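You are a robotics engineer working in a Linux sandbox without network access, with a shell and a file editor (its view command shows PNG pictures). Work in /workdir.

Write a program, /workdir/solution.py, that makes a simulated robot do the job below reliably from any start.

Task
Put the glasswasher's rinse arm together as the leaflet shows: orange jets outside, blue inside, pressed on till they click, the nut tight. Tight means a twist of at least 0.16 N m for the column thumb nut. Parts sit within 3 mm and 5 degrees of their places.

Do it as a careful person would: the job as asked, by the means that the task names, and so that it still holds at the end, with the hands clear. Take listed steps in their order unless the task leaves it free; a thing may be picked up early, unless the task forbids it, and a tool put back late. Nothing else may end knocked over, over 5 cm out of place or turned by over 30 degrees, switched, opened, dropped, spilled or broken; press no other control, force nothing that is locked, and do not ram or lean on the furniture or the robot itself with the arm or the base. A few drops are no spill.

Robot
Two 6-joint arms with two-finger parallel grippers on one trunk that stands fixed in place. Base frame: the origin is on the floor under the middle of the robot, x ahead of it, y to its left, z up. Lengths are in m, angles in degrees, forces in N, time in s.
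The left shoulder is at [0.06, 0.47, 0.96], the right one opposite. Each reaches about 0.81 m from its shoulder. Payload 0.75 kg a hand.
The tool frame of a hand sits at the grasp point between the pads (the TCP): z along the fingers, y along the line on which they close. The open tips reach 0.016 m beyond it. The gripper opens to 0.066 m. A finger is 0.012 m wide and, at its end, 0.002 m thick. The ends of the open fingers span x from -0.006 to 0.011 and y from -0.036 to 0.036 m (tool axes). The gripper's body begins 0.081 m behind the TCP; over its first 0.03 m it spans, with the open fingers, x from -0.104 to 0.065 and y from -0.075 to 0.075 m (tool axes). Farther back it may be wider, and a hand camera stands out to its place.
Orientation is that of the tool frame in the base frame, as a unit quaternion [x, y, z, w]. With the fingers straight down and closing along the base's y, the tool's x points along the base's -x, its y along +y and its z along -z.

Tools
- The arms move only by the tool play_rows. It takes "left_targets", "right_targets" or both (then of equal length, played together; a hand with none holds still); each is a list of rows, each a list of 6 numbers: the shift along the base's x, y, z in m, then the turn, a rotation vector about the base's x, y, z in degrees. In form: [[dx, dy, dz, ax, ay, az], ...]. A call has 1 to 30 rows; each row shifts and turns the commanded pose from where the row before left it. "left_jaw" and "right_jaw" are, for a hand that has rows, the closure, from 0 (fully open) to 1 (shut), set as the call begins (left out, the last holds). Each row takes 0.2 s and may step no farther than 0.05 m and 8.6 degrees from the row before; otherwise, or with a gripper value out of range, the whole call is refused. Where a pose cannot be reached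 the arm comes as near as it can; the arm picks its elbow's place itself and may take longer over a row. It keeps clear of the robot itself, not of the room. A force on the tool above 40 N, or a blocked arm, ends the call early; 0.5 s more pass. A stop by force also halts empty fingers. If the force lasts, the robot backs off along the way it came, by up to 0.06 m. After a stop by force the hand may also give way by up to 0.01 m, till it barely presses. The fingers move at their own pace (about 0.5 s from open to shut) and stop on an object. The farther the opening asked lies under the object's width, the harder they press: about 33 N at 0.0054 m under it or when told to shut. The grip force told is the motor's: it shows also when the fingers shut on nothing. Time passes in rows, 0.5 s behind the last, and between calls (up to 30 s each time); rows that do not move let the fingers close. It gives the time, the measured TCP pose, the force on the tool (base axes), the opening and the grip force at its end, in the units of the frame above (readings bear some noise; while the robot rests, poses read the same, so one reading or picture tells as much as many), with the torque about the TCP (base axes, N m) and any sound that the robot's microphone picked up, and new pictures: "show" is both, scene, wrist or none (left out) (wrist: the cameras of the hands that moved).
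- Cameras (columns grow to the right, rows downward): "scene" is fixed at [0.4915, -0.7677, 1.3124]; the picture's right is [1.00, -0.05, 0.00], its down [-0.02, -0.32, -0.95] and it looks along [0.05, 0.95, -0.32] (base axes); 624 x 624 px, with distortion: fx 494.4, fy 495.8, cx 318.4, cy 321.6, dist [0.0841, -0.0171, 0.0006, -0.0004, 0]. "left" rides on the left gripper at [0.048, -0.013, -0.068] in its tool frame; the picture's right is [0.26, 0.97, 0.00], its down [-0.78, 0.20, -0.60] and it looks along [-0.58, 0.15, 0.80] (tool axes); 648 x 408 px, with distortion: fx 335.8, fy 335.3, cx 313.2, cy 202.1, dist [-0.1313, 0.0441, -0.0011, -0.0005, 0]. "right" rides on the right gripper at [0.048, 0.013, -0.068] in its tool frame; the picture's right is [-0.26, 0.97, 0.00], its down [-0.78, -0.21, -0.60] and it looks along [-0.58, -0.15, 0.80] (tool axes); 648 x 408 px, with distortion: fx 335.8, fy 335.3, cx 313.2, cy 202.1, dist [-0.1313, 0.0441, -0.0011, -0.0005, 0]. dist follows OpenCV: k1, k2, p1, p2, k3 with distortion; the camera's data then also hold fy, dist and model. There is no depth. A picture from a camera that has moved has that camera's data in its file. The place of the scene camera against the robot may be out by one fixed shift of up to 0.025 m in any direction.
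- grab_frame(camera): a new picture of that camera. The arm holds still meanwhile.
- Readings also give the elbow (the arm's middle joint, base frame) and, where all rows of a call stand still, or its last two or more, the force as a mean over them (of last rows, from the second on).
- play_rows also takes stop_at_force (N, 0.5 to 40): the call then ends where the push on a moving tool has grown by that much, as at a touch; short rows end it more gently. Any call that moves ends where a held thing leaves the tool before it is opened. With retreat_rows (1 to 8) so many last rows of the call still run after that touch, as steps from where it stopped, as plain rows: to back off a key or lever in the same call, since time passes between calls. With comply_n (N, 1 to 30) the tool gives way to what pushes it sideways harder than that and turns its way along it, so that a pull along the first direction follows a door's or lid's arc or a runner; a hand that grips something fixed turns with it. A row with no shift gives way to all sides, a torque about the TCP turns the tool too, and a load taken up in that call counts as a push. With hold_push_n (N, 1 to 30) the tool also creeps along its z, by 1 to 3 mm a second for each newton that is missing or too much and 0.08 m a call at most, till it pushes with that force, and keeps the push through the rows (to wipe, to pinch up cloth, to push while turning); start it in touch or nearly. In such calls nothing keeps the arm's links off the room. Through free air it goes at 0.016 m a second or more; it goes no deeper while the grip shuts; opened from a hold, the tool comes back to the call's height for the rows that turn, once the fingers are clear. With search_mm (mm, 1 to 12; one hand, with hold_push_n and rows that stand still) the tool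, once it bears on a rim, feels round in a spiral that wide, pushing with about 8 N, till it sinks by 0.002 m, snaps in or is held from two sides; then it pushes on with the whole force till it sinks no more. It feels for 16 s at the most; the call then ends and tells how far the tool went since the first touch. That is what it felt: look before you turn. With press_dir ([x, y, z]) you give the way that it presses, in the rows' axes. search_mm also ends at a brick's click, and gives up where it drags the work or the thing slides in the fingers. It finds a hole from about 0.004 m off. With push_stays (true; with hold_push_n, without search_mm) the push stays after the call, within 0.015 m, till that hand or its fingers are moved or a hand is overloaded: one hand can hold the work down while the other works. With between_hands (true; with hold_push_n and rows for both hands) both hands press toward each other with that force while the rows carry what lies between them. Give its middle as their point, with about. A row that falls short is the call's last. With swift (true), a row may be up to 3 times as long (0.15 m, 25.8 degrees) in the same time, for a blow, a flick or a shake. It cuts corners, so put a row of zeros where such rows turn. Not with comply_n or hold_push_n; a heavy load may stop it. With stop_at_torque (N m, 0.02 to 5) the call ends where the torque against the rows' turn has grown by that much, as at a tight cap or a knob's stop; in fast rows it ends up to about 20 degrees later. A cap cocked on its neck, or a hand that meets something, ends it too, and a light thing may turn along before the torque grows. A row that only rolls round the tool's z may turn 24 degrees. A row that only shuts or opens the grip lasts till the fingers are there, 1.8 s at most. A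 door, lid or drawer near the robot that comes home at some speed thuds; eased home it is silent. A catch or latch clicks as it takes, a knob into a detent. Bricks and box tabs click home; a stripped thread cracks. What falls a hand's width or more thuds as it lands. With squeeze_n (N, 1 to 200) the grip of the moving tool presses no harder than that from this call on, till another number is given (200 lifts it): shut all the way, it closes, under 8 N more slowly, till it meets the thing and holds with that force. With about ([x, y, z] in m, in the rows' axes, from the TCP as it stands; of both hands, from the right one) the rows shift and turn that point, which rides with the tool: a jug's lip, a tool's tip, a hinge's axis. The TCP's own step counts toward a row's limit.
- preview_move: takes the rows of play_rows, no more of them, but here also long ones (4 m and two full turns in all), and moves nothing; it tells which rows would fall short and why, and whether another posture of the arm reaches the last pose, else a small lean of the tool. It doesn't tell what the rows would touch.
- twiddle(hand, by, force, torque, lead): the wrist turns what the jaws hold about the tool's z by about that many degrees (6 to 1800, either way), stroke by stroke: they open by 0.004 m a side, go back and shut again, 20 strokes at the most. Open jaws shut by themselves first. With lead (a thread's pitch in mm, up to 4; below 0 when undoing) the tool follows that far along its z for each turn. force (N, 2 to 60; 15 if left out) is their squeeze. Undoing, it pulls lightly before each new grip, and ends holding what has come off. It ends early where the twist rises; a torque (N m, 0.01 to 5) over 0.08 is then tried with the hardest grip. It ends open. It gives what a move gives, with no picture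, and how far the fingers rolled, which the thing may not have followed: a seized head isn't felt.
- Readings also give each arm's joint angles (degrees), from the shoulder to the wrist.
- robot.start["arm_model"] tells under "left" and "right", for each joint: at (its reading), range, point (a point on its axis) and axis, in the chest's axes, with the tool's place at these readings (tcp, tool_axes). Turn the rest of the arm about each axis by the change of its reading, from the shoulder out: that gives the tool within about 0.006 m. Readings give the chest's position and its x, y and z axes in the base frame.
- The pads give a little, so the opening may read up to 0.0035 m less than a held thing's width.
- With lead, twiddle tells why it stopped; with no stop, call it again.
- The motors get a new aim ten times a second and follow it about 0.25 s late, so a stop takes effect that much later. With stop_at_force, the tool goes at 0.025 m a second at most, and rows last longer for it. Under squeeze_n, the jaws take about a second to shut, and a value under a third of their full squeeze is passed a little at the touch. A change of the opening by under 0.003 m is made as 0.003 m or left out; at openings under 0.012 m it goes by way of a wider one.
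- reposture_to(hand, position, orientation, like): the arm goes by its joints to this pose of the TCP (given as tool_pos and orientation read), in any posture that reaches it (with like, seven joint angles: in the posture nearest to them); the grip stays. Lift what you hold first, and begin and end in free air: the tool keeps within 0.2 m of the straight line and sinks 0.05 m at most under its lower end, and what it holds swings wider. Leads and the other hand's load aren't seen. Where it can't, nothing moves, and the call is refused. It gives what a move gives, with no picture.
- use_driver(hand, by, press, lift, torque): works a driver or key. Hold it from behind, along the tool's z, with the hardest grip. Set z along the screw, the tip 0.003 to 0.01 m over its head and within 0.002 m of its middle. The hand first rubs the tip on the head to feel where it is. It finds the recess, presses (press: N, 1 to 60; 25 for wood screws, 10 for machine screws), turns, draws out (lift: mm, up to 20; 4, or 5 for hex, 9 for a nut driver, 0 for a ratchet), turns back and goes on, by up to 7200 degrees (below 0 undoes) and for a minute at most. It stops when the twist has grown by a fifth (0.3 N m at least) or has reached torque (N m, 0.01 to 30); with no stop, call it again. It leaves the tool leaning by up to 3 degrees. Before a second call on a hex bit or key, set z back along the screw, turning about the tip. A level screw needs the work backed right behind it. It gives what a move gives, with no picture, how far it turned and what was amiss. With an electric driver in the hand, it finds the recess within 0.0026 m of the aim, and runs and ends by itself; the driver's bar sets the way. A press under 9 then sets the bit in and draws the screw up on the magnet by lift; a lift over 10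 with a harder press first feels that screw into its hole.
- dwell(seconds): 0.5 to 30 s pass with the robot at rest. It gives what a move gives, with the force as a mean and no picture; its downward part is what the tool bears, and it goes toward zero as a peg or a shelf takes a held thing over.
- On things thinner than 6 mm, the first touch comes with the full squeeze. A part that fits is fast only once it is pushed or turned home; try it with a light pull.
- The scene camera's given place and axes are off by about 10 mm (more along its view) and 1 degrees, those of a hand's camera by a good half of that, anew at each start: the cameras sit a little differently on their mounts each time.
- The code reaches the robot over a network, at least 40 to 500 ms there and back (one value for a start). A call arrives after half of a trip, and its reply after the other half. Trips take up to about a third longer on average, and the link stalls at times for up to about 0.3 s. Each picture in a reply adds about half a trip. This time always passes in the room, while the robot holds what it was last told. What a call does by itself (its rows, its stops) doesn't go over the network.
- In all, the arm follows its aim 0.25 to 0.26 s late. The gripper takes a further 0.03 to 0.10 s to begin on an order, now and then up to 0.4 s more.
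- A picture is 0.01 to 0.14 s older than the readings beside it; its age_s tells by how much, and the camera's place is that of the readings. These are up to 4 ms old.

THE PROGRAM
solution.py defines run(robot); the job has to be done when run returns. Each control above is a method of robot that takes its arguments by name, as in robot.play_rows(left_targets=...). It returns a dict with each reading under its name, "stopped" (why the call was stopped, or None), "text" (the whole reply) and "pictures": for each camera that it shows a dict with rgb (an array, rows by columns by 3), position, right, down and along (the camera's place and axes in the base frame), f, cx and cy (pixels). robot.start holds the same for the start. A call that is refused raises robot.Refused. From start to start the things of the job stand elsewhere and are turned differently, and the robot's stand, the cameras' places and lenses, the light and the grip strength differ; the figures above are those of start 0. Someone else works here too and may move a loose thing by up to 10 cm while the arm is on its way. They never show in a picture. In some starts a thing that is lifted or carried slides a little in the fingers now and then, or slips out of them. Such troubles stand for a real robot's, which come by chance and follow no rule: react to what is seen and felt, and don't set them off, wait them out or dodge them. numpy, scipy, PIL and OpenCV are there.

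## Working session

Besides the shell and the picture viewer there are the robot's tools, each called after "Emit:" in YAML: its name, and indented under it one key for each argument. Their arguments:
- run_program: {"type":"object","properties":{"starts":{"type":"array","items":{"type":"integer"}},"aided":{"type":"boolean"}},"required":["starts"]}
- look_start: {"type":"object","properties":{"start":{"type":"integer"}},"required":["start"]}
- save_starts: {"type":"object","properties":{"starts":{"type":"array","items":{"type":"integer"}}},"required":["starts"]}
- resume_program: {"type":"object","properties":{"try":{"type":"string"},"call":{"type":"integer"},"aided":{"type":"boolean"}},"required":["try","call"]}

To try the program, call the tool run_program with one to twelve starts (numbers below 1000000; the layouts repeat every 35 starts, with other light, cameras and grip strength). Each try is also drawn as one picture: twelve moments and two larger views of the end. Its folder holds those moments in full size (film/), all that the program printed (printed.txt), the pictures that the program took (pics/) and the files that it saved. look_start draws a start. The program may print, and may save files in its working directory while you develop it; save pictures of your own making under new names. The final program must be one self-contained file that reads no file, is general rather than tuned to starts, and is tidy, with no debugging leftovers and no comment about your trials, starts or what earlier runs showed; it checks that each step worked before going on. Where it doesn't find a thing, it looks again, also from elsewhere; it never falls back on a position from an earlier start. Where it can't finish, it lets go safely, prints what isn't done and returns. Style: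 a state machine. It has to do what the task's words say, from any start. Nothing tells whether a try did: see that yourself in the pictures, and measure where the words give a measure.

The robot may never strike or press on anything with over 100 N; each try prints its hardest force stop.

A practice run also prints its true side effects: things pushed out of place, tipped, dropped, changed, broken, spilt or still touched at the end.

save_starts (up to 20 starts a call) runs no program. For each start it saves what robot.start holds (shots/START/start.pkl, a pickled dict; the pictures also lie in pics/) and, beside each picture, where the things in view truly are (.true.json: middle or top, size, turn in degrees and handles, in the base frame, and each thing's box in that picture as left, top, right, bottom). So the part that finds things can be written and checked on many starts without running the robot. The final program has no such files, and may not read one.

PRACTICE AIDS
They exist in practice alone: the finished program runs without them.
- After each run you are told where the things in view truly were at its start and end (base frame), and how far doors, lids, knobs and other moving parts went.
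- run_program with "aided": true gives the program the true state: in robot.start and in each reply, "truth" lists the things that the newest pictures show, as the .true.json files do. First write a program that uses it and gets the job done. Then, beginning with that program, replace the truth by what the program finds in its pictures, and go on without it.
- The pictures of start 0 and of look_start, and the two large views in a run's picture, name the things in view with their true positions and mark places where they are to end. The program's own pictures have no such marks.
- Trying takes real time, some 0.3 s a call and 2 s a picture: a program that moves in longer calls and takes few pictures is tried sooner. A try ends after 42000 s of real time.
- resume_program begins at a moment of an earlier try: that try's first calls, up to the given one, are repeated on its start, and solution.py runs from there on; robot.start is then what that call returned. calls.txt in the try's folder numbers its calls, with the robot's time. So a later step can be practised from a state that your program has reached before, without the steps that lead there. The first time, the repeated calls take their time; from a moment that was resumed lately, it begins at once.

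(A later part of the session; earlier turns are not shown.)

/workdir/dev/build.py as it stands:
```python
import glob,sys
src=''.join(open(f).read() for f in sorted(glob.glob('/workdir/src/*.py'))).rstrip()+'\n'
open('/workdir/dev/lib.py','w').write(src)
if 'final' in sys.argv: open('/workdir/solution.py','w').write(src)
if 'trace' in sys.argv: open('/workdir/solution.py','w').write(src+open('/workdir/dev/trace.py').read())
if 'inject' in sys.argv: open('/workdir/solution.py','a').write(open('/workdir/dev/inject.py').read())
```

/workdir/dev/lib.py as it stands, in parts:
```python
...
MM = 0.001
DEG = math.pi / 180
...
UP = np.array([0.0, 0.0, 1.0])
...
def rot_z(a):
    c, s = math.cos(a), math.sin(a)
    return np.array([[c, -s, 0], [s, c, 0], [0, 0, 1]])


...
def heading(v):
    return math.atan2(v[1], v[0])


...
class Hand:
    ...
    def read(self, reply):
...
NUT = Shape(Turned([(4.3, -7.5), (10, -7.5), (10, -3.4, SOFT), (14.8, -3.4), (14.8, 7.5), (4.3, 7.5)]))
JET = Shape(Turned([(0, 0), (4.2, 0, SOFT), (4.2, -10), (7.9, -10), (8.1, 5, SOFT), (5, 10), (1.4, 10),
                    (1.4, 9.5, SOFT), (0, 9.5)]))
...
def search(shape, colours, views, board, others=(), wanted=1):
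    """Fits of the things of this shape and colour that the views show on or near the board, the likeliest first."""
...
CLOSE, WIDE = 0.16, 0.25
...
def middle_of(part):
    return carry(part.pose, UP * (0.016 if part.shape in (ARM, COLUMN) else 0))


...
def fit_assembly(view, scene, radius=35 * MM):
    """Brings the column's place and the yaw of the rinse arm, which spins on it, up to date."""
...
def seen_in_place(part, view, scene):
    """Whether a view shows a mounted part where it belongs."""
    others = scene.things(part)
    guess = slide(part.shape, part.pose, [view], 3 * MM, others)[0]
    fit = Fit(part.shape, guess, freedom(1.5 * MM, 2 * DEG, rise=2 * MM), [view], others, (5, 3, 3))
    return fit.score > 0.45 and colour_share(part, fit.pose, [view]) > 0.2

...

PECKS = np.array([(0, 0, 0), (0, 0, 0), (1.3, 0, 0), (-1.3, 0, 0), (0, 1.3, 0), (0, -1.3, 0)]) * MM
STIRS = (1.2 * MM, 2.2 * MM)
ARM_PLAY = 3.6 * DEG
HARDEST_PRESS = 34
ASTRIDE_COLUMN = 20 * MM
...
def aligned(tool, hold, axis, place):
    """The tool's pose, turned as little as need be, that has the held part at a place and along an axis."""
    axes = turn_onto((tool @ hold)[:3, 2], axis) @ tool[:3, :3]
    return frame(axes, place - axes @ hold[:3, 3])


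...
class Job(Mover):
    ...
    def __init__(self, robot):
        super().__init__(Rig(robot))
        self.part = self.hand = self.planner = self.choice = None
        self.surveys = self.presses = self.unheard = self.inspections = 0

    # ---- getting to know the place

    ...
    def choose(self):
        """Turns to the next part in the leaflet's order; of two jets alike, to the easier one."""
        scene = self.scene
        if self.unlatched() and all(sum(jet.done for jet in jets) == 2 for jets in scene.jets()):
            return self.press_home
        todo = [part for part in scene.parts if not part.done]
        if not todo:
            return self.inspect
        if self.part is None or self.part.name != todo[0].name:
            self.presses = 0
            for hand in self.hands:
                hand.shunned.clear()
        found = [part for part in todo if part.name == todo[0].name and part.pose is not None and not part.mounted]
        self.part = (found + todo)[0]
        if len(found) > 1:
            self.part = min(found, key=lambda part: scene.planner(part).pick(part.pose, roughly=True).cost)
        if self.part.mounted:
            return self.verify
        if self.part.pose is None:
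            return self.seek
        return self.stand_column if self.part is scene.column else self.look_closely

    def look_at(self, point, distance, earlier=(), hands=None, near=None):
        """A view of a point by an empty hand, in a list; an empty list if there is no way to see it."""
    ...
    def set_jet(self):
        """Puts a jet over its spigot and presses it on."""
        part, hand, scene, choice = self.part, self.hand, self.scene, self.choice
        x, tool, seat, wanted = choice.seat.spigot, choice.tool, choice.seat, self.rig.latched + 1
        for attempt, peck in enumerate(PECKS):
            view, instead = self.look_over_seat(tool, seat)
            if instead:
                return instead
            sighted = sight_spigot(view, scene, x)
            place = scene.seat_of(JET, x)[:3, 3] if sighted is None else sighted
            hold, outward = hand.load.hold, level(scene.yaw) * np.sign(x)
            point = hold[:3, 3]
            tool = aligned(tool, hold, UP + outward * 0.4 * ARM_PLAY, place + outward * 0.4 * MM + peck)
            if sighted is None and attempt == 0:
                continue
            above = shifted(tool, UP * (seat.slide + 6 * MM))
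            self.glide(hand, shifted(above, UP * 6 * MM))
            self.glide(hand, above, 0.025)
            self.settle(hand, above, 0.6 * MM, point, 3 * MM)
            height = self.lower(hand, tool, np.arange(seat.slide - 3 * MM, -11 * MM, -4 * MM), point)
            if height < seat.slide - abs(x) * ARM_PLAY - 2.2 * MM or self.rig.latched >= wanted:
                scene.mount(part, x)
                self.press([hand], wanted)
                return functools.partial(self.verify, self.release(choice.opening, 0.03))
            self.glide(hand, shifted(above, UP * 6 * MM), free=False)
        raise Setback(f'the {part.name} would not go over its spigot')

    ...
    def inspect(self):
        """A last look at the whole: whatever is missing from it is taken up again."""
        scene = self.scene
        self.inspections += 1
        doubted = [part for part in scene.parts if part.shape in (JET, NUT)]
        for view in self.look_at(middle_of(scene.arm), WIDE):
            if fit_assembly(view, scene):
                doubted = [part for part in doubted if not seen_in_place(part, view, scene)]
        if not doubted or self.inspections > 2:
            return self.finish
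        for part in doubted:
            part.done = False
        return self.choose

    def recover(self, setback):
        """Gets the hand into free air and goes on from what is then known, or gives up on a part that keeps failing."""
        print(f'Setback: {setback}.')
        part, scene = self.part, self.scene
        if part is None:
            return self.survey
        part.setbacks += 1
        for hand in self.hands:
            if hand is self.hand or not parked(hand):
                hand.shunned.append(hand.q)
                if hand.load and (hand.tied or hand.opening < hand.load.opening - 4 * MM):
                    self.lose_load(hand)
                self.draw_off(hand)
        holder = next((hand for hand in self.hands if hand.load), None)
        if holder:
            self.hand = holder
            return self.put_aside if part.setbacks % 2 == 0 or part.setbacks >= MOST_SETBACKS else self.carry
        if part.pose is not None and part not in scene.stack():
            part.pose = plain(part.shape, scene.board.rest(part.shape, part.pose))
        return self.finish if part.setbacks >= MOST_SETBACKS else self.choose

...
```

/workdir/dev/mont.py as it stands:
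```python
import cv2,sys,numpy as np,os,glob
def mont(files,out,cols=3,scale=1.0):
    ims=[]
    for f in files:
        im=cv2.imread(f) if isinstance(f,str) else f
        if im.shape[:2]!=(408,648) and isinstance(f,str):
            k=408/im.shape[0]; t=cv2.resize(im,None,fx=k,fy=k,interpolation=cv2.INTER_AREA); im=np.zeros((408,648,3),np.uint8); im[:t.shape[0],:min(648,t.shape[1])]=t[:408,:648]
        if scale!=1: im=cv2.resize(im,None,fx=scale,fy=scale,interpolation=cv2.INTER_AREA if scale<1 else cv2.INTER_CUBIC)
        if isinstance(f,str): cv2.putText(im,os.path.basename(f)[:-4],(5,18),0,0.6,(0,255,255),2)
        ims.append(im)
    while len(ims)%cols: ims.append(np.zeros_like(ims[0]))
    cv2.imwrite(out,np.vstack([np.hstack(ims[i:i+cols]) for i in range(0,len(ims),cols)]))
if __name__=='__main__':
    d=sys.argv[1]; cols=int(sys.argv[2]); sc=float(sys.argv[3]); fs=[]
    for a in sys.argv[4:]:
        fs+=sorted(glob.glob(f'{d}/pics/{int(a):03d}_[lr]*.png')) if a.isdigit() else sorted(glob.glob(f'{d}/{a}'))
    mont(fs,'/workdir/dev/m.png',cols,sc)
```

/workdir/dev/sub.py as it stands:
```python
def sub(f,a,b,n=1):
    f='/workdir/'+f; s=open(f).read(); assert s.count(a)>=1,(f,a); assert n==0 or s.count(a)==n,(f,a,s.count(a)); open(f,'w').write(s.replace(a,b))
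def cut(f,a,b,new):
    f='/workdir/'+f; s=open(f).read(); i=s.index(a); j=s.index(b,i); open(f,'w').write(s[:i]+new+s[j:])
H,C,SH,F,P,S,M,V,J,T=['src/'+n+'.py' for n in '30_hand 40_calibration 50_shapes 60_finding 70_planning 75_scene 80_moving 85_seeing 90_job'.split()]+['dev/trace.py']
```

```bash
cd /workdir && grep -c "rinse arm is nowhere" runs/0*/log.txt | grep -v ":0"; echo; grep -l "rinse arm slipped\|held thing" runs/0*/log.txt | tr '\n' ' '; echo; cat dev/faults.txt | head -30; echo; sed -n 1,60p dev/inject.py
```

```text
runs/025_start403/log.txt:3
runs/026_start415/log.txt:4
runs/026_start416/log.txt:4
runs/026_start420/log.txt:4
runs/026_start421/log.txt:4

runs/021_start1/log.txt runs/025_start396/log.txt runs/026_start413/log.txt runs/026_start414/log.txt runs/026_start415/log.txt runs/026_start416/log.txt runs/026_start419/log.txt runs/026_start420/log.txt runs/026_start421/log.txt runs/028_start707/log.txt runs/029_start713/log.txt 
{**{s: 'skip_orange' for s in (456, 461, 463, 474, 475, 411)}, **{s: 'skip_orange skip_blue' for s in (468, 469, 476, 485, 486, 375)}}



# ================================================================== fault injection (development only)
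import random
START = int(os.getcwd().split('start')[-1]) if 'start' in os.getcwd() else -1
FAULTS = set(eval(open('/workdir/dev/faults.txt').read()).get(START, '').split())
RND = random.Random(START)
def fault(name):
    if name in FAULTS:
        FAULTS.discard(name); log('@@ FAULT', name); return True
    return False
def short(part): return part.name.split()[0 if part.shape is JET else -1]
_follow = Mover.follow
def follow(self, hand, path, look=False, opening=None, free=True):
    who = sys._getframe(1).f_code.co_name
    if who == 'take_route' and hand.load and hand is JOB.hand:
        for kind, share in (('drop_', RND.uniform(0.15, 0.9)), ('late_', 1.0)):
            if fault(kind + short(hand.load.part)):
                self.rig.follow({hand: path[:max(1, int(share * len(path)))]})
                self.rig.play({hand: []}, {hand: hand.opening + 0.012}, rest=3)
                self.rig.play({hand: []}, {hand: 0}, rest=3)
                log('@@ dropped from', f1(hand.pose[:3, 3] * 1000))
                return self.outcome(hand, False, False)
    return _follow(self, hand, path, look, opening, free)
Mover.follow = follow
_lower = Mover.lower
def lower(self, hand, tool, heights, point, stirs=()):
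    if stirs and hand.load and fault('hang_' + short(hand.load.part)):
        top = heights[0] - 13 * MM
        _lower(self, hand, tool, [heights[0], heights[0] - 7 * MM, top], point, stirs)
        here = shifted(tool, UP * top); c = carry(here, point); ax = (here @ hand.load.hold)[:3, 1]
        R_ = rot_of(ax * 9 * DEG)
        self.glide(hand, frame(R_, c - R_ @ c) @ here, 0.025, free=False)
        return 0.0
    return _lower(self, hand, tool, heights, point, stirs)
Mover.lower = lower
_verify = Job.verify
def verify(self, view=None, eased=False):
    if fault('ease_' + short(self.part)): return self.ease_down
    return _verify(self, view, eased)
Job.verify = verify
_pick = Job.pick
def pick(self):
    n = sum(map(len, self.scene.jets()))
    if self.part.shape is JET and fault(f'turn_{n}'):
        turn = self.scene.best_turn(self.part, ROOMS[0])
        if turn: return functools.partial(self.turn_arm, *turn)
    return _pick(self)
Job.pick = pick
_press = Job.press
def press(self, hands, wanted):
    if sys._getframe(1).f_code.co_name == 'set_jet' and 'skip_' + short(self.part) in FAULTS: return
    return _press(self, hands, wanted)
Job.press = press
```

```bash
cd /workdir && for r in 021_start1 025_start396 025_start403 026_start413 026_start414 026_start415 026_start416 026_start419 026_start420 026_start421 028_start707 029_start713; do echo "--- $r: $(grep -c '@@ FAULT' runs/$r/log.txt) faults; $(grep '^END' runs/$r/log.txt | cut -c1-70)"; grep -E "@@|SETBACK|find rinse arm" runs/$r/log.txt | cut -c1-135 | awk '/SETBACK|@@/{f=1} f' | head -5; done
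```

```text
--- 021_start1: 0 faults; END ['orange jet', 'red collar', 'thumb nut'] t=636 cpu=60 rss=258
!! SETBACK the left hand's move ended early (stopped in row 2 (left hand): the held thing left the tool; the commanded pose is now the 
     find rinse arm True [550.5 97.1 911.7] t0.0 h91 s0.72 c0.95   TRUE [549 90 925] y-90 t0
!! SETBACK the orange jet has not clicked
!! SETBACK the orange jet has not clicked
!! SETBACK the orange jet has not clicked
--- 025_start396: 0 faults; END [] t=682 cpu=64 rss=255
!! SETBACK the left hand's move ended early (stopped in row 3 (left hand): the held thing left the tool; the commanded pose is now the 
--- 025_start403: 0 faults; END ['rinse arm', 'blue jet', 'blue jet', 'orange jet', 'orange jet', 
!! SETBACK the rinse arm is not seen on its seat
     find rinse arm False [401.2 121.6 912.5] t1.6 h60 s0.14 c1.00   TRUE [402 120 973] y53 t0
     find rinse arm False [395.8 126.3 911.7] t0.0 h60 s0.17 c0.85   TRUE [402 120 973] y53 t0
     find rinse arm False [522.2 287.8 912.1] t0.0 h56 s0.44 c0.99   TRUE [402 120 973] y53 t0
     find rinse arm False
--- 026_start413: 2 faults; END [] t=1114 cpu=113 rss=256
@@ FAULT drop_ring
@@ dropped from [415.2 150.7 1058.8]
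!! SETBACK the white ring slipped out of the left hand
     find rinse arm True [593.2 122.3 911.9] t0.0 h91 s0.75 c0.95   TRUE [590 123 925] y-89 t0
@@ FAULT drop_arm
--- 026_start414: 2 faults; END [] t=726 cpu=86 rss=255
@@ FAULT drop_arm
@@ dropped from [531.6 132.8 984.9]
!! SETBACK the rinse arm slipped out of the left hand
     find rinse arm True [542.3 133.8 912.4] t0.0 h83 s0.68 c0.96   TRUE [543 135 925] y83 t0
@@ FAULT drop_blue
--- 026_start415: 1 faults; END ['rinse arm', 'blue jet', 'blue jet', 'orange jet', 'orange jet', 
@@ FAULT drop_arm
@@ dropped from [474.9 137.1 1035.7]
!! SETBACK the rinse arm slipped out of the left hand
     find rinse arm False [456.3 125.8 912.1] t0.0 h126 s0.12 c0.47   TRUE [520 162 926] y-48 t180
     find rinse arm False [474.6 159.2 912.1] t0.0 h128 s0.09 c0.11   TRUE [520 162 926] y-48 t180
--- 026_start416: 1 faults; END ['rinse arm', 'blue jet', 'blue jet', 'orange jet', 'orange jet', 
@@ FAULT late_arm
@@ dropped from [362.4 183.6 1050.9]
!! SETBACK the rinse arm slipped out of the left hand
     find rinse arm False [347.4 193.1 912.8] t0.0 h46 s0.33 c0.90   TRUE [348 189 935] y-132 t38
     find rinse arm False [357.0 189.2 912.2] t0.0 h47 s0.24 c0.95   TRUE [348 189 935] y-132 t38
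--- 026_start419: 3 faults; END [] t=989 cpu=111 rss=255
@@ FAULT drop_ring
@@ dropped from [439.5 107.0 1035.2]
!! SETBACK the white ring slipped out of the left hand
!! SETBACK the white ring is not where it was
     find rinse arm True [612.9 -151.7 912.7] t0.0 h89 s0.59 c0.95   TRUE [612 -156 925] y89 t0
--- 026_start420: 1 faults; END ['rinse arm', 'blue jet', 'blue jet', 'orange jet', 'orange jet', 
@@ FAULT late_arm
@@ dropped from [388.9 138.4 1047.8]
!! SETBACK the rinse arm slipped out of the left hand
     find rinse arm False [397.8 133.9 912.2] t0.0 h105 s0.11 c0.40   TRUE [367 134 921] y-85 t90
     find rinse arm False [403.0 133.5 911.7] t0.0 h105 s0.11 c0.42   TRUE [367 134 921] y-85 t90
--- 026_start421: 1 faults; END ['rinse arm', 'blue jet', 'blue jet', 'orange jet', 'orange jet', 
@@ FAULT drop_arm
@@ dropped from [374.7 73.9 1131.1]
!! SETBACK the rinse arm slipped out of the left hand
     find rinse arm False [373.5 61.2 912.0] t0.0 h-177 s0.09 c0.64   TRUE [338 22 924] y-13 t171
     find rinse arm False [371.2 63.7 911.8] t0.0 h-175 s0.15 c0.71   TRUE [338 22 924] y-13 t171
--- 028_start707: 0 faults; END [] t=796 cpu=109 rss=256
!! SETBACK the thumb nut slipped out of the left hand
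--- 029_start713: 0 faults; END [] t=772 cpu=100 rss=255
!! SETBACK the rinse arm slipped out of the left hand
     find rinse arm False [497.3 140.5 914.1] t0.0 h97 s0.50 c0.94   TRUE [491 142 934] y-82 t5
     find rinse arm True [493.6 142.9 919.5] t4.9 h98 s0.60 c0.95   TRUE [491 142 934] y-82 t5
```

```bash
cd /workdir && python - <<'EOF'
import glob,re
n=0; ev=[]
for f in sorted(glob.glob('runs/0*/log.txt')):
    t=open(f).read()
    if '@@' in t or not re.search(r'== (thread_on|carry) rinse arm',t): continue
    n+=1
    for m in re.finditer(r'== (\w+) ([a-z ]+?) t=[^\n]*\n(?:(?!==)[^\n]*\n)*?!! SETBACK ([^\n]*(?:slipped|held thing)[^\n]*)',t):
        rest=t[m.end():]; fnd=re.search(r'find '+m.group(2)+r' (\w+)[^\n]*TRUE (\[.*?\]) y\S+ (t\d+)',rest)
        ev.append((f.split('/')[1],m.group(1),m.group(2),fnd and fnd.groups()))
print(n,'runs without injected faults that got as far as the arm')
for e in ev: print(*e)
EOF
```

```text
83 runs without injected faults that got as far as the arm
021_start1 stand_column column ('True', '[363 82 960]', 't0')
025_start396 set_jet orange jet ('True', '[396 394 920]', 't90')
028_start707 pick thumb nut ('True', '[311 195 907]', 't0')
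029_start713 thread_on rinse arm ('False', '[491 142 934]', 't5')
```

```bash
cd /workdir/dev && cat > e_peck.py <<'EOF'
from sub import *
sub(J,'''PECKS = np.array([(0, 0, 0), (0, 0, 0), (1.3, 0, 0), (-1.3, 0, 0), (0, 1.3, 0), (0, -1.3, 0)]) * MM
STIRS = (1.2 * MM, 2.2 * MM)
ARM_PLAY = 3.6 * DEG
''','''PECKS = np.array([(0, 0, 0), (0, 0, 0), (1.3, 0, 0), (0.6, 1.3, 0), (0.6, -1.3, 0), (-1.3, 0, 0)]) * MM
STIRS = (1.2 * MM, 2.2 * MM)
# The rinse arm rocks on its column, so a spigot gives way outward under a jet: by a share of its radius.
ARM_PLAY, SPIGOT_GIVE = 3.6 * DEG, 0.006
''')
sub(J,'''            tool = aligned(tool, hold, UP + outward * 0.4 * ARM_PLAY, place + outward * 0.4 * MM + peck)
''','''            aim = place + outward * abs(x) * SPIGOT_GIVE + rot_z(heading(outward)) @ peck
            tool = aligned(tool, hold, UP + outward * 0.4 * ARM_PLAY, aim)
''')
sub(J,'''        self.part = self.hand = self.planner = self.choice = None
        self.surveys = self.presses = self.unheard = self.inspections = 0
''','''        self.part = self.hand = self.planner = self.choice = None
        self.surveys = self.presses = self.unheard = 0
        self.inspected = False
''')
sub(J,'''        if not todo:
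            return self.inspect
''','''        if not todo:
            return self.finish if self.inspected else self.inspect
''')
cut(J,'''        """A last look at the whole''','''    def recover(self''','''        """A last look at the whole. What that doesn't show is checked from near, and any repair calls for another."""
        scene = self.scene
        doubted = [part for part in scene.parts if part.shape in (JET, NUT)]
        for view in self.look_at(middle_of(scene.arm), WIDE):
            if fit_assembly(view, scene):
                doubted = [part for part in doubted if not seen_in_place(part, view, scene)]
        for part in doubted:
            part.done = False
        self.inspected = True
        return self.choose

''')
sub(J,'''        part.setbacks += 1
        for hand in self.hands:
''','''        part.setbacks += 1
        self.inspected = False
        for hand in self.hands:
''')
EOF
python e_peck.py && cd .. && python dev/build.py trace && awk 'length>120{print FILENAME":"FNR": "length}' src/*.py; python dev/unused.py; diff final_030.py dev/lib.py
```

```text
unused def run 2603
unused local eye in edges 751
2008c2008
< PECKS = np.array([(0, 0, 0), (0, 0, 0), (1.3, 0, 0), (-1.3, 0, 0), (0, 1.3, 0), (0, -1.3, 0)]) * MM
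---
> PECKS = np.array([(0, 0, 0), (0, 0, 0), (1.3, 0, 0), (0.6, 1.3, 0), (0.6, -1.3, 0), (-1.3, 0, 0)]) * MM
2010c2010,2011
< ARM_PLAY = 3.6 * DEG
---
> # The rinse arm rocks on its column, so a spigot gives way outward under a jet: by a share of its radius.
> ARM_PLAY, SPIGOT_GIVE = 3.6 * DEG, 0.006
2052c2053,2054
<         self.surveys = self.presses = self.unheard = self.inspections = 0
---
>         self.surveys = self.presses = self.unheard = 0
>         self.inspected = False
2089c2091
<             return self.inspect
---
>             return self.finish if self.inspected else self.inspect
2353c2355,2356
<             tool = aligned(tool, hold, UP + outward * 0.4 * ARM_PLAY, place + outward * 0.4 * MM + peck)
---
>             aim = place + outward * abs(x) * SPIGOT_GIVE + rot_z(heading(outward)) @ peck
>             tool = aligned(tool, hold, UP + outward * 0.4 * ARM_PLAY, aim)
2531c2534
<         """A last look at the whole: whatever is missing from it is taken up again."""
---
>         """A last look at the whole. What that doesn't show is checked from near, and any repair calls for another."""
2533d2535
<         self.inspections += 1
2538,2539d2539
<         if not doubted or self.inspections > 2:
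<             return self.finish
2541a2542
>         self.inspected = True
2550a2552
>         self.inspected = False
```

Emit:
run_program:
  starts: [727,412,731,714]
  aided: true

```text
start 727: the program ran to its end; ended at 674 s after 341 calls; force stops 0; side effects: none; picture: runs/032_start727/film.png
truly, at the start (base frame, m): rinse column middle [0.354, 0.142, 0.96], turned -136.0 degrees; bearing ring middle [0.429, 0.396, 0.918], turned 85.0 degrees; rinse arm middle [0.587, 0.266, 0.925], turned 96.0 degrees; thrust collar middle [0.62, 0.069, 0.905], turned -15.0 degrees; rinse jet middle [0.502, -0.166, 0.908], turned -52.0 degrees; rinse jet middle [0.424, 0.325, 0.92], turned 96.0 degrees; rinse jet middle [0.497, -0.001, 0.92], turned -34.0 degrees; rinse jet middle [0.518, 0.295, 0.92], turned -28.0 degrees; column thumb nut middle [0.363, -0.174, 0.907], turned -51.0 degrees; rinse parts board middle [0.47, 0.14, 0.909], turned -90.0 degrees; cup of grounds middle [0.67, 0.33, 0.933], turned -90.0 degrees
truly, at the end (base frame, m): rinse column middle [0.407, 0.141, 0.96], turned -138.0 degrees; rinse arm middle [0.407, 0.142, 0.973], turned 30.0 degrees; thrust collar middle [0.682, 0.069, 0.905], turned -15.0 degrees; rinse jet middle [0.299, 0.078, 0.988], turned 166.0 degrees; rinse jet middle [0.351, 0.109, 0.988], turned -167.0 degrees; rinse jet middle [0.463, 0.175, 0.988], turned 170.0 degrees; rinse jet middle [0.515, 0.205, 0.988], turned 90.0 degrees; column thumb nut middle [0.363, -0.174, 0.907], turned -51.0 degrees; teal t-shirt middle [0.398, 0.584, 0.932], its own corners (two of the hem, then the upper outer ends) [[0.319, 0.579, 0.901], [0.391, 0.589, 0.901], [0.448, 0.486, 0.901], [0.343,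 0.661, 0.901]], the middle of its top edge [0.482, 0.562, 0.905], 20% lying open; bench brush middle [0.55, 0.52, 0.907], turned -82.0 degrees; cupping bowl middle [0.58, 0.71, 0.931], turned -90.0 degrees
truly, parts that move: grinder crank turns from 0 (shut) to 360 (open) degrees: -0 at the start, -0 to -0 on the way, -0 at the end; print key slides from 0 (shut) to 3 (open) mm: -0 at the start, -0 to -0 on the way, -0 at the end
Setback: the orange jet would not go over its spigot.
Setback: the red collar is not where it was.
Setback: no hand can take the red collar where it lies.
Setback: no hand can take the red collar where it lies.
Setback: no hand can take the red collar where it lies.
Setback: no hand can take the red collar where it lies.
Setback: no hand can take the red collar where it lies.
Setback: no hand can take the red collar where it lies.
Setback: no hand can take the red collar where it lies.
Not done: red collar, thumb nut.

start 412: the program ran to its end; ended at 944 s after 579 calls; force stops 1, the hardest at 40 N; side effects: none; picture: runs/032_start412/film.png
truly, at the start (base frame, m): rinse column middle [0.354, 0.142, 0.96], turned -136.0 degrees; bearing ring middle [0.429, 0.396, 0.918], turned 85.0 degrees; rinse arm middle [0.587, 0.266, 0.925], turned 96.0 degrees; thrust collar middle [0.62, 0.069, 0.905], turned -15.0 degrees; rinse jet middle [0.502, -0.166, 0.908], turned -52.0 degrees; rinse jet middle [0.424, 0.325, 0.92], turned 96.0 degrees; rinse jet middle [0.497, -0.001, 0.92], turned -34.0 degrees; rinse jet middle [0.518, 0.295, 0.92], turned -28.0 degrees; column thumb nut middle [0.363, -0.174, 0.907], turned -51.0 degrees; rinse parts board middle [0.47, 0.14, 0.909], turned -90.0 degrees
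truly, at the end (base frame, m): rinse column middle [0.403, 0.138, 0.96], turned -134.0 degrees; rinse arm middle [0.403, 0.138, 0.973], turned 26.0 degrees; thrust collar middle [0.403, 0.138, 0.991], turned 10.0 degrees; rinse jet middle [0.29, 0.083, 0.988], turned -67.0 degrees; rinse jet middle [0.344, 0.109, 0.988], turned -156.0 degrees; rinse jet middle [0.461, 0.166, 0.988], turned 162.0 degrees; rinse jet middle [0.516, 0.192, 0.988], turned 81.0 degrees; column thumb nut middle [0.403, 0.138, 1.004], turned 163.0 degrees; teal t-shirt middle [0.398, 0.584, 0.932], its own corners (two of the hem, then the upper outer ends) [[0.319, 0.579, 0.901], [0.391, 0.589, 0.901], [0.448, 0.486, 0.901], [0.343, 0.661, 0.901]], the middle of its top edge [0.482, 0.562, 0.905], 20% lying open; bench brush middle [0.55, 0.52, 0.907], turned -82.0 degrees; cupping bowl middle [0.58, 0.71, 0.931], turned -90.0 degrees
truly, parts that move: grinder crank turns from 0 (shut) to 360 (open) degrees: -0 at the start, -0 to -0 on the way, -0 at the end; print key slides from 0 (shut) to 3 (open) mm: -0 at the start, -0 to -0 on the way, -0 at the end; label printer cover turns from 0 (shut) to 95 (open) degrees: -0 at the start, -0 to -0 on the way, -0 at the end
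Setback: the orange jet would not go over its spigot.
Setback: the orange jet would not go over its spigot.
Setback: the right hand's move ended early (stopped in row 3 (right hand): the force on the tool passed its limit at 40 N (the readings are from after the stop); the commanded pose is now the measured one).
The rinse arm is put together.

start 731: the program ran to its end; ended at 836 s after 431 calls; force stops 0; side effects: none; picture: runs/032_start731/film.png
truly, at the start (base frame, m): rinse column middle [0.38, 0.15, 0.96], turned 180.0 degrees; bearing ring middle [0.337, 0.352, 0.915], turned 52.0 degrees; rinse arm middle [0.548, 0.14, 0.925], turned -90.0 degrees; thrust collar middle [0.608, 0.082, 0.911], turned -61.0 degrees; rinse jet middle [0.449, -0.195, 0.908], turned 64.0 degrees; rinse jet middle [0.505, -0.169, 0.908], turned -36.0 degrees; column thumb nut middle [0.518, -0.109, 0.919], turned -122.0 degrees; teal t-shirt middle [0.398, 0.584, 0.932], its own corners (two of the hem, then the upper outer ends) [[0.319, 0.579, 0.901], [0.391, 0.589, 0.901], [0.448, 0.486, 0.901], [0.343, 0.661, 0.901]], the middle of its top edge [0.482, 0.562, 0.905], 20% lying open; folded teal t-shirt middle [0.386, 0.866, 0.952], turned -90.0 degrees; folded teal t-shirt middle [0.392, 0.86, 0.931], turned -89.0 degrees; folded teal t-shirt middle [0.395, 0.864, 0.91], turned -91.0 degrees; cupping bowl middle [0.58, 0.71, 0.931], turned -90.0 degrees; bench brush middle [0.55, 0.52, 0.907], turned -82.0 degrees; cupping bowl middle [0.58, 0.815, 0.931], turned -90.0 degrees; rinse parts board middle [0.47, 0.14, 0.909], turned -90.0 degrees
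truly, at the end (base frame, m): rinse column middle [0.404, 0.146, 0.96], turned 178.0 degrees; rinse arm middle [0.404, 0.146, 0.973], turned -137.0 degrees; rinse jet middle [0.312, 0.06, 0.988], turned -170.0 degrees; rinse jet middle [0.356, 0.101, 0.988], turned -157.0 degrees; rinse jet middle [0.451, 0.19, 0.988], turned -140.0 degrees; rinse jet middle [0.495, 0.231, 0.988], turned 179.0 degrees; column thumb nut middle [0.404, 0.146, 1.004], turned -46.0 degrees; teal t-shirt middle [0.398, 0.584, 0.932], its own corners (two of the hem, then the upper outer ends) [[0.319, 0.579, 0.901], [0.391, 0.589, 0.901], [0.448, 0.486, 0.901], [0.343, 0.661, 0.901]], the middle of its top edge [0.482, 0.562, 0.905], 20% lying open; bench brush middle [0.55, 0.52, 0.907], turned -82.0 degrees; cupping bowl middle [0.58, 0.71, 0.931], turned -90.0 degrees
truly, parts that move: grinder crank turns from 0 (shut) to 360 (open) degrees: -0 at the start, -0 to -0 on the way, -0 at the end; print key slides from 0 (shut) to 3 (open) mm: -0 at the start, -0 to -0 on the way, -0 at the end
Setback: the fingers missed the blue jet.
The rinse arm is put together.

start 714: the program ran to its end; ended at 923 s after 456 calls; force stops 0; side effects: none; picture: runs/032_start714/film.png
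truly, at the start (base frame, m): rinse column middle [0.372, 0.18, 0.96], turned 76.0 degrees; bearing ring middle [0.601, 0.291, 0.918], turned 29.0 degrees; rinse arm middle [0.588, -0.004, 0.925], turned -102.0 degrees; thrust collar middle [0.571, 0.178, 0.917], turned 8.0 degrees; rinse jet middle [0.444, -0.141, 0.908], turned -12.0 degrees; rinse jet middle [0.486, 0.263, 0.92], turned 7.0 degrees; rinse jet middle [0.419, -0.084, 0.92], turned -164.0 degrees; rinse jet middle [0.544, 0.394, 0.92], turned 75.0 degrees; column thumb nut middle [0.493, 0.028, 0.919], turned -52.0 degrees; teal t-shirt middle [0.398, 0.634, 0.932], its own corners (two of the hem, then the upper outer ends) [[0.319, 0.629, 0.901], [0.391, 0.639, 0.901], [0.448, 0.536, 0.901], [0.343, 0.711, 0.901]], the middle of its top edge [0.482, 0.612, 0.905], 20% lying open; folded teal t-shirt middle [0.386, 0.916, 0.952], turned -90.0 degrees; folded teal t-shirt middle [0.392, 0.91, 0.931], turned -89.0 degrees; folded teal t-shirt middle [0.395, 0.914, 0.91], turned -91.0 degrees; bench brush middle [0.55, 0.57, 0.907], turned -82.0 degrees; cupping bowl middle [0.58, 0.76, 0.931], turned -90.0 degrees; rinse parts board middle [0.488, 0.181, 0.909], turned -89.0 degrees
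truly, at the end (base frame, m): rinse column middle [0.426, 0.182, 0.96], turned 76.0 degrees; bearing ring middle [0.426, 0.182, 0.954], turned 29.0 degrees; rinse arm middle [0.426, 0.183, 0.973], turned 90.0 degrees; thrust collar middle [0.426, 0.183, 0.991], turned -20.0 degrees; rinse jet middle [0.427, 0.058, 0.988], turned -95.0 degrees; rinse jet middle [0.426, 0.248, 0.988], turned -165.0 degrees; rinse jet middle [0.427, 0.118, 0.988], turned -134.0 degrees; rinse jet middle [0.426, 0.308, 0.988], turned -139.0 degrees; column thumb nut middle [0.426, 0.182, 1.004], turned 14.0 degrees; teal t-shirt middle [0.398, 0.634, 0.932], its own corners (two of the hem, then the upper outer ends) [[0.319, 0.629, 0.901], [0.391, 0.639, 0.901], [0.448, 0.536, 0.901], [0.343, 0.711, 0.901]], the middle of its top edge [0.482, 0.612, 0.905], 20% lying open; rinse parts board middle [0.489, 0.181, 0.909], turned -89.0 degrees; cup of grounds middle [0.67, 0.38, 0.933], turned -90.0 degrees; sample pouch middle [0.62, -0.63, 0.906]
truly, parts that move: print key slides from 0 (shut) to 3 (open) mm: -0 at the start, -0 to -0 on the way, -0 at the end; grinder crank turns from 0 (shut) to 360 (open) degrees: -0 at the start, -0 to -0 on the way, -0 at the end; label printer cover turns from 0 (shut) to 95 (open) degrees: -0 at the start, -0 to -0 on the way, -0 at the end
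Setback: the orange jet is not where it was.
The rinse arm is put together.
```

```bash
cd /workdir && cp final_030.py solution.py && python dev/judge.py 032; python dev/miss.py 032; for f in runs/032_*/log.txt; do echo "$f: $(grep '^==' $f | awk '/screw_nut/{f=1} f{printf "%s ", $2}')"; done
```

```text
032_start412 ring 1/954 arm 0/973 collar 0/991 nut 0/1004 jets 125/988 126/988 64/988 66/988 @0s snap 4 pop 0 thud 0 crack 0 tau ['-0.345'] tip 3 pairs 2
032_start714 ring 0/954 arm 1/973 collar 1/991 nut 0/1004 jets 124/988 126/988 64/988 66/988 @0s snap 4 pop 0 thud 0 crack 0 tau ['-0.349'] tip 2 pairs 1
032_start727 ring 1/954 arm 1/973 collar 284/905 nut 318/907 jets 125/988 126/988 64/988 66/988 @-92s snap 4 pop 0 thud 0 crack 0 tau [] tip 3 pairs 1
032_start731 ring 0/954 arm 0/973 collar 0/991 nut 0/1004 jets 125/988 126/988 64/988 66/988 @0s snap 4 pop 0 thud 0 crack 0 tau ['-0.316'] tip 4 pairs 1
miss 032_start412 0.125 out -0.8 across -1.1 z 999 read 7.3
miss 032_start412 0.125 out -1.5 across -2.0 z 999 read 8.2
miss 032_start412 0.125 out -0.2 across -1.7 z 999 read 6.3
miss 032_start412 0.125 out -0.2 across 0.5 z 1002 read 10.1
miss 032_start412 0.125 out -0.7 across -2.7 z 1000 read 8.1
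miss 032_start412 0.125 out -3.4 across -1.3 z 997 read 8.1
miss 032_start412 0.125 out -2.0 across -0.8 z 1000 read 8.1
miss 032_start412 0.125 out -2.5 across 0.4 z 1000 read 7.8
miss 032_start412 0.125 out -0.2 across -1.8 z 1002 read 10.0
miss 032_start412 0.125 out -0.6 across -0.4 z 997 read -0.1
miss 032_start412 0.125 out -2.5 across -1.7 z 999 read 7.7
miss 032_start412 0.125 out -2.9 across -0.4 z 1002 read 7.8
miss 032_start412 0.125 out -0.2 across -1.8 z 1003 read 3.0
miss 032_start412 0.125 out 1.1 across -1.4 z 1004 read 12.2
miss 032_start412 0.125 out 1.1 across -1.4 z 1002 read 11.0
miss 032_start412 0.125 out 0.7 across -0.1 z 1002 read 10.0
miss 032_start412 0.125 out -0.2 across -1.8 z 1001 read -0.9
miss 032_start714 0.065 out -0.0 across 1.1 z 999 read 7.0
miss 032_start727 0.125 out -1.3 across -1.2 z 998 read 10.1
miss 032_start727 0.125 out -1.0 across -0.4 z 999 read 9.9
miss 032_start727 0.125 out -0.5 across 0.4 z 998 read 6.4
miss 032_start727 0.125 out -1.0 across -0.4 z 998 read 7.7
miss 032_start727 0.125 out -0.2 across -1.0 z 996 read 10.1
miss 032_start727 0.125 out -3.0 across -1.5 z 999 read 8.3
miss 032_start727 0.125 out -0.5 across 0.4 z 997 read -1.2
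miss 032_start727 0.125 out -1.3 across 1.0 z 997 read -0.6
0.065 hits 8 mean [ 5.000e-02 -3.400e-01  1.001e+03] sd [0.67 0.94 1.5 ] out range [-0.9 -0.8  1.   1. ] across [-2.3 -1.7  0.9  1.4]
0.125 hits 8 mean [ 1.80000e-01 -2.30000e-01  1.00075e+03] sd [0.61 1.11 2.49] out range [-1.1 -0.8  0.9  0.9] across [-1.5 -1.3  1.6  1.6]
runs/032_start412/log.txt: screw_nut verify choose inspect choose verify choose finish 
runs/032_start714/log.txt: screw_nut verify choose inspect choose finish 
runs/032_start727/log.txt: 
runs/032_start731/log.txt: screw_nut verify choose inspect choose finish 
```

```bash
cd /workdir && cmp solution.py final_030.py && echo "solution = tested final"; awk '/== look_closely red collar/{f=1} f' runs/032_start727/log.txt | cut -c1-200 | head -34; ls runs/032_start727/pics | tail -22 | grep png | tr '\n' ' '
```

```text
solution = tested final
== look_closely red collar t=551 cpu=79
  295 556s l travel    r14 [584.3 85.6 971.3] F[-10 8 -0] w65.8   
     find red collar True [617.1 66.1 904.0] t0.0 h0 s0.80 c0.80   TRUE [620 69 905] y-15 t180
== pick red collar t=556 cpu=79
     PICK left cost inf hold p-82 at [617 66 904] yaw -0 pitch -83 open 35 q[nan nan nan nan nan nan] seat None room 0
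     TURN None
     PICK left cost 30.6 hold p45 at [617 66 904] yaw -0 pitch 45 open 32 q[-45 54 42 40 55 -57] seat None room 1
  296 562s l travel    r7 [587.5 62.9 959.2] F[-1 -0 4] w31.9   
     near [621.3 61.4 907.2] t0.0 d [4.2 -4.7 3.1 -0.0 0.0 -0.0] s0.12 n74   TRUE [682 69 905] y-15 t180
!! SETBACK the red collar is not where it was
== recover red collar t=562 cpu=84
  297 564s l draw_off  r2 [587.5 62.8 957.7] F[-10 13 -0] w43.8   
  298 565s l draw_off  r3 [574.0 62.9 962.2] F[18 -19 -1] w43.8   
  299 567s l draw_off  r3 [574.4 62.3 1019.8] F[-14 17 -6] w43.8   
  300 568s l take_command r0 [573.5 62.6 1014.6] F[9 -10 5] w43.8   
== choose red collar t=568 cpu=84
== look_closely red collar t=568 cpu=84
  301 570s l travel    r7 [580.9 86.8 957.8] F[22 -18 2] w65.8   
     find red collar True [678.6 66.1 904.2] t0.0 h0 s0.89 c0.87   TRUE [682 69 905] y-15 t180
== pick red collar t=570 cpu=84
     PICK left cost inf hold p-82 at [679 66 904] yaw -0 pitch -83 open 35 q[nan nan nan nan nan nan] seat None room 0
     TURN None
     PICK left cost inf hold p-82 at [679 66 904] yaw -0 pitch -83 open 31 q[nan nan nan nan nan nan] seat None room 1
     TURN None
     PICK left cost inf hold p-82 at [679 66 904] yaw -0 pitch -83 open 31 q[nan nan nan nan nan nan] seat None room 2
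     TURN None
!! SETBACK no hand can take the red collar where it lies
== recover red collar t=570 cpu=87
  302 574s l draw_off  r2 [580.6 87.0 958.1] F[20 -16 1] w65.8   
  303 576s l draw_off  r2 [570.9 92.0 969.7] F[20 -15 1] w65.8   
  304 577s l draw_off  r3 [569.5 91.9 1024.0] F[-18 14 -7] w65.8   
  305 578s l take_command r0 [569.3 91.9 1024.6] F[-19 15 -8] w65.8   
== choose red collar t=578 cpu=87
== look_closely red collar t=578 cpu=87
334_left.png 335_left.png 336_left.png 337_left.png 342_left.png 349_right.png 354_right.png 361_left.png 367_right.png 374_left.png 380_right.png 
```

```bash
cd /workdir && grep -m1 calib runs/032_start412/log.txt; awk '/== look_closely orange jet/{f=1} f' runs/032_start412/log.txt | grep -E "PLACE|PICK|held|spigot|lowered|SETBACK|assembly" | cut -c1-175 | head -48
```

```text
calib (1.014120087085796, 1561) [0.4 -0.0 -0.0 -2.6 0.2 -2.0 -0.1 2.6 -0.5 4.5 -4.1 6.8 -0.3 -0.2 -0.5] [-1.4 -0.2 0.5 3.3 0.9 -2.1 0.1 -2.6 2.0 -5.7 -1.9 -7.7 -0.2 0.6 0.3]
     PICK right cost 16.9 hold p-52 at [498 -169 908] yaw 139 pitch 36 open 25 q[22 37 71 38 75 -123] seat None room 0
     held [4.3 -0.0 12.5] p-51.9 ay-0.0 taken [4.8 0.0 13.3] p-52.2 s0.77 n37 [504.6 -184.3 947.5] t89.4   TRUE [508 -181 947] y47 t90
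     PLACE right cost 3.1 hold p-52 at [292 74 988] yaw -119 pitch -52 open 32 q[71 18 94 -27 16 -150] seat -0.125
     held [4.3 -0.0 12.5] p-51.7 ay0.0 taken [4.8 0.0 13.3] p-52.2 s0.79 n37 [272.8 43.3 1014.6] t0.3   TRUE [275 45 1011] y-134 t1
     assembly True [401.4 138.0 913.0] t0.2 [401.2 137.9 913.0] y30.3 s0.68 n151   TRUE [403 139 960] y-136 t0   TRUE [402 139 973] y31 t0
     spigot -0.125 [0.6 0.8] - - - [293.3 74.5 988.8] d[-0.0 -0.4 -0.2]
     lowered [0.0 2.5 7.3] of [5.8 1.8 -2.2 -6.2 -10.2]
     held [4.4 0.0 12.4] p-51.8 ay0.0 taken [4.8 0.0 13.3] p-52.2 s0.81 n37 [277.7 42.9 1014.6] t1.1   TRUE [280 45 1011] y-135 t1
     assembly True [402.2 138.6 912.3] t0.2 [402.2 138.4 912.3] y29.0 s0.66 n165   TRUE [403 139 960] y-136 t0   TRUE [403 139 973] y30 t0
     spigot -0.125 [0.5 0.3] - - - [292.9 77.5 988.3] d[0.1 -0.2 -0.1]
     lowered [0.1 2.2 8.2] of [5.8 1.8 -2.2 -6.2 -10.2]
     held [4.4 0.0 12.4] p-51.8 ay0.0 taken [4.8 0.0 13.3] p-52.2 s0.81 n37 [274.0 48.1 1016.6] t1.5   TRUE [277 50 1013] y-135 t1
     assembly True [402.4 138.6 912.3] t0.1 [402.3 138.5 912.3] y28.4 s0.67 n172   TRUE [403 139 960] y-136 t0   TRUE [403 139 973] y29 t0
     spigot -0.125 [0.5 0.3] - - - [292.4 78.8 988.2] d[0.1 -0.2 -0.1]
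     lowered [-2.0 2.7 6.3] of [5.8 1.8 -2.2 -6.2 -10.2]
     held [4.3 0.0 12.4] p-51.9 ay0.0 taken [4.8 0.0 13.3] p-52.2 s0.82 n37 [275.3 48.3 1016.4] t1.4   TRUE [278 50 1012] y-135 t1
     assembly True [401.9 138.3 912.6] t0.1 [402.0 138.2 912.6] y27.6 s0.67 n175   TRUE [403 139 960] y-136 t0   TRUE [403 139 973] y28 t0
     spigot -0.125 [0.3 0.2] - - - [291.3 80.2 988.5] d[0.1 -0.1 -0.0]
     lowered [0.4 0.8 10.1] of [5.8 1.8 -2.2 -6.2 -10.2]
     held [4.3 0.0 12.4] p-51.9 ay0.0 taken [4.8 0.0 13.3] p-52.2 s0.79 n37 [274.3 47.1 1017.3] t1.6   TRUE [277 49 1013] y-135 t2
     assembly True [402.3 138.6 912.5] t0.2 [402.2 138.4 912.5] y27.7 s0.69 n176   TRUE [403 139 960] y-136 t0   TRUE [403 139 973] y28 t0
     spigot -0.125 [0.5 0.5] - - - [291.6 80.1 988.4] d[0.0 -0.3 -0.1]
     lowered [-0.6 1.7 8.1] of [5.8 1.8 -2.2 -6.2 -10.2]
     held [4.4 0.0 12.4] p-51.9 ay0.0 taken [4.8 0.0 13.3] p-52.2 s0.78 n37 [273.9 51.7 1015.0] t1.3   TRUE [276 54 1011] y-135 t1
     assembly True [402.5 138.3 912.2] t0.1 [402.5 138.1 912.2] y27.3 s0.67 n173   TRUE [403 139 960] y-136 t0   TRUE [403 139 973] y28 t0
     spigot -0.125 [0.4 0.3] - - - [291.5 80.7 988.2] d[0.1 -0.2 -0.1]
     lowered [-0.4 1.8 8.1] of [5.8 1.8 -2.2 -6.2 -10.2]
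!! SETBACK the orange jet would not go over its spigot
     PLACE right cost 3.2 hold p-52 at [292 74 988] yaw -149 pitch -52 open 32 q[81 26 82 -57 46 -99] seat -0.125
     held [4.3 -0.0 12.5] p-51.9 ay0.0 taken [4.8 0.0 13.3] p-52.2 s0.81 n37 [259.7 57.0 1015.4] t0.6   TRUE [262 59 1011] y-165 t1
     assembly True [402.6 138.9 912.2] t0.1 [402.7 138.9 912.2] y27.6 s0.64 n149   TRUE [403 139 960] y-136 t0   TRUE [403 139 973] y28 t0
     spigot -0.125 [-0.1 -0.1] - - - [291.9 81.1 988.2] d[0.0 0.1 0.0]
     lowered [0.7 0.9 8.1] of [5.8 1.8 -2.2 -6.2 -10.2]
     held [4.3 -0.0 12.5] p-51.9 ay0.0 taken [4.8 0.0 13.3] p-52.2 s0.81 n37 [258.1 64.9 1014.4] t1.0   TRUE [260 66 1010] y-165 t1
     assembly True [402.1 139.7 912.3] t0.2 [402.4 139.6 912.3] y27.7 s0.63 n149   TRUE [403 139 960] y-136 t0   TRUE [403 139 973] y27 t0
     spigot -0.125 [-0.4 -0.1] - - - [291.7 81.6 988.3] d[-0.0 0.1 0.0]
     lowered [-0.1 1.2 7.8] of [5.8 1.8 -2.2 -6.2 -10.2]
     held [4.3 0.0 12.5] p-51.9 ay0.0 taken [4.8 0.0 13.3] p-52.2 s0.80 n37 [260.1 64.2 1013.5] t1.3   TRUE [262 66 1010] y-166 t1
     assembly True [401.9 138.8 912.4] t0.3 [402.3 138.8 912.4] y27.6 s0.68 n153   TRUE [403 139 960] y-136 t0   TRUE [403 139 973] y28 t0
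     spigot -0.125 [-0.4 -0.5] - - - [291.6 81.1 988.6] d[0.1 0.2 0.1]
     lowered [-0.0 0.2 10.0] of [5.8 1.8 -2.2 -6.2 -10.2]
     held [4.3 0.0 12.5] p-51.9 ay0.1 taken [4.8 0.0 13.3] p-52.2 s0.81 n37 [258.5 63.0 1014.4] t1.2   TRUE [261 65 1010] y-165 t1
     assembly True [401.8 138.8 912.5] t0.3 [402.2 138.7 912.5] y27.7 s0.68 n153   TRUE [403 139 960] y-136 t0   TRUE [403 139 973] y28 t0
     spigot -0.125 [-0.3 -0.3] - - - [291.6 80.7 988.6] d[0.0 0.1 0.1]
     lowered [-2.4 2.1 -0.1] of [5.8 1.8 -2.2 -6.2 -10.2]
     held [4.3 0.0 12.5] p-51.9 ay0.1 taken [4.8 0.0 13.3] p-52.2 s0.81 n37 [260.7 63.1 1015.7] t1.4   TRUE [263 65 1012] y-165 t1
     assembly True [401.9 139.1 912.6] t0.3 [402.3 139.0 912.6] y28.3 s0.67 n156   TRUE [403 139 960] y-136 t0   TRUE [403 139 973] y28 t0
     spigot -0.125 [-0.3 -0.3] - - - [292.3 79.9 988.7] d[0.1 0.1 0.1]
```

```bash
cd /workdir && ls runs/032_start727/pics | grep png | tail -14 | tr '\n' ' '; python dev/mont.py runs/032_start727 2 1.0 334 335 336 342 354 361; ls dev | tr '\n' ' '; ls data ck | head -20 | tr '\n' ' '
```

```text
306_left.png 308_right.png 320_left.png 334_left.png 335_left.png 336_left.png 337_left.png 342_left.png 349_right.png 354_right.png 361_left.png 367_right.png 374_left.png 380_right.png __pycache__ an1.py an2.py an3.py an4.py an5.py an6.py an7.py an8.py ba0.py ba1.py ba2.py build.py cal2.py cal3.py cam.py col.py col2.py crop.py design.py dims.py dims2.py ds.py e1.py e28.py e29.py e_peck.py e_tidy.py e_tidy2.py ed1.py ed2.py ends.py ends_a.png ends_b.png exp.py exp_hand.py faults.txt fing.py fing2.py h_024_start373.png h_024_start384.png inject.py judge.py kin.py lab.py lay.py leaf0.png lg.sh lib.py lows.py m.png m1.png miss.py mont.py mos.py mv.py ov.py plot.py poses0.pkl poses17.pkl poses5.pkl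 presstruth.py rec.py replay.py sb.sh servo.py show.sh snaps.py sub.py t1.py t19.py t2.py t3.py t30.py tab.py tab.txt tcal.py tclut.py tcol.py tfail.py tfind.py thand.py theat.py thole.py tlook.py tnut.py tplan.py tr.py trace.py tracks0.pkl tracks17.pkl tracks5.pkl trank.py tstate.py unused.py ck: 108_23.3.pkl 11_176.2.pkl 11_272.3.pkl 143_22.7.pkl 178_25.5.pkl 38_22.9.pkl 3_23.1.pkl 73_22.8.pkl  data: clut10.npy clut108.npy clut11.npy clut13.npy clut14.npy clut143.npy clut15.npy clut16.npy clut178.npy 
```

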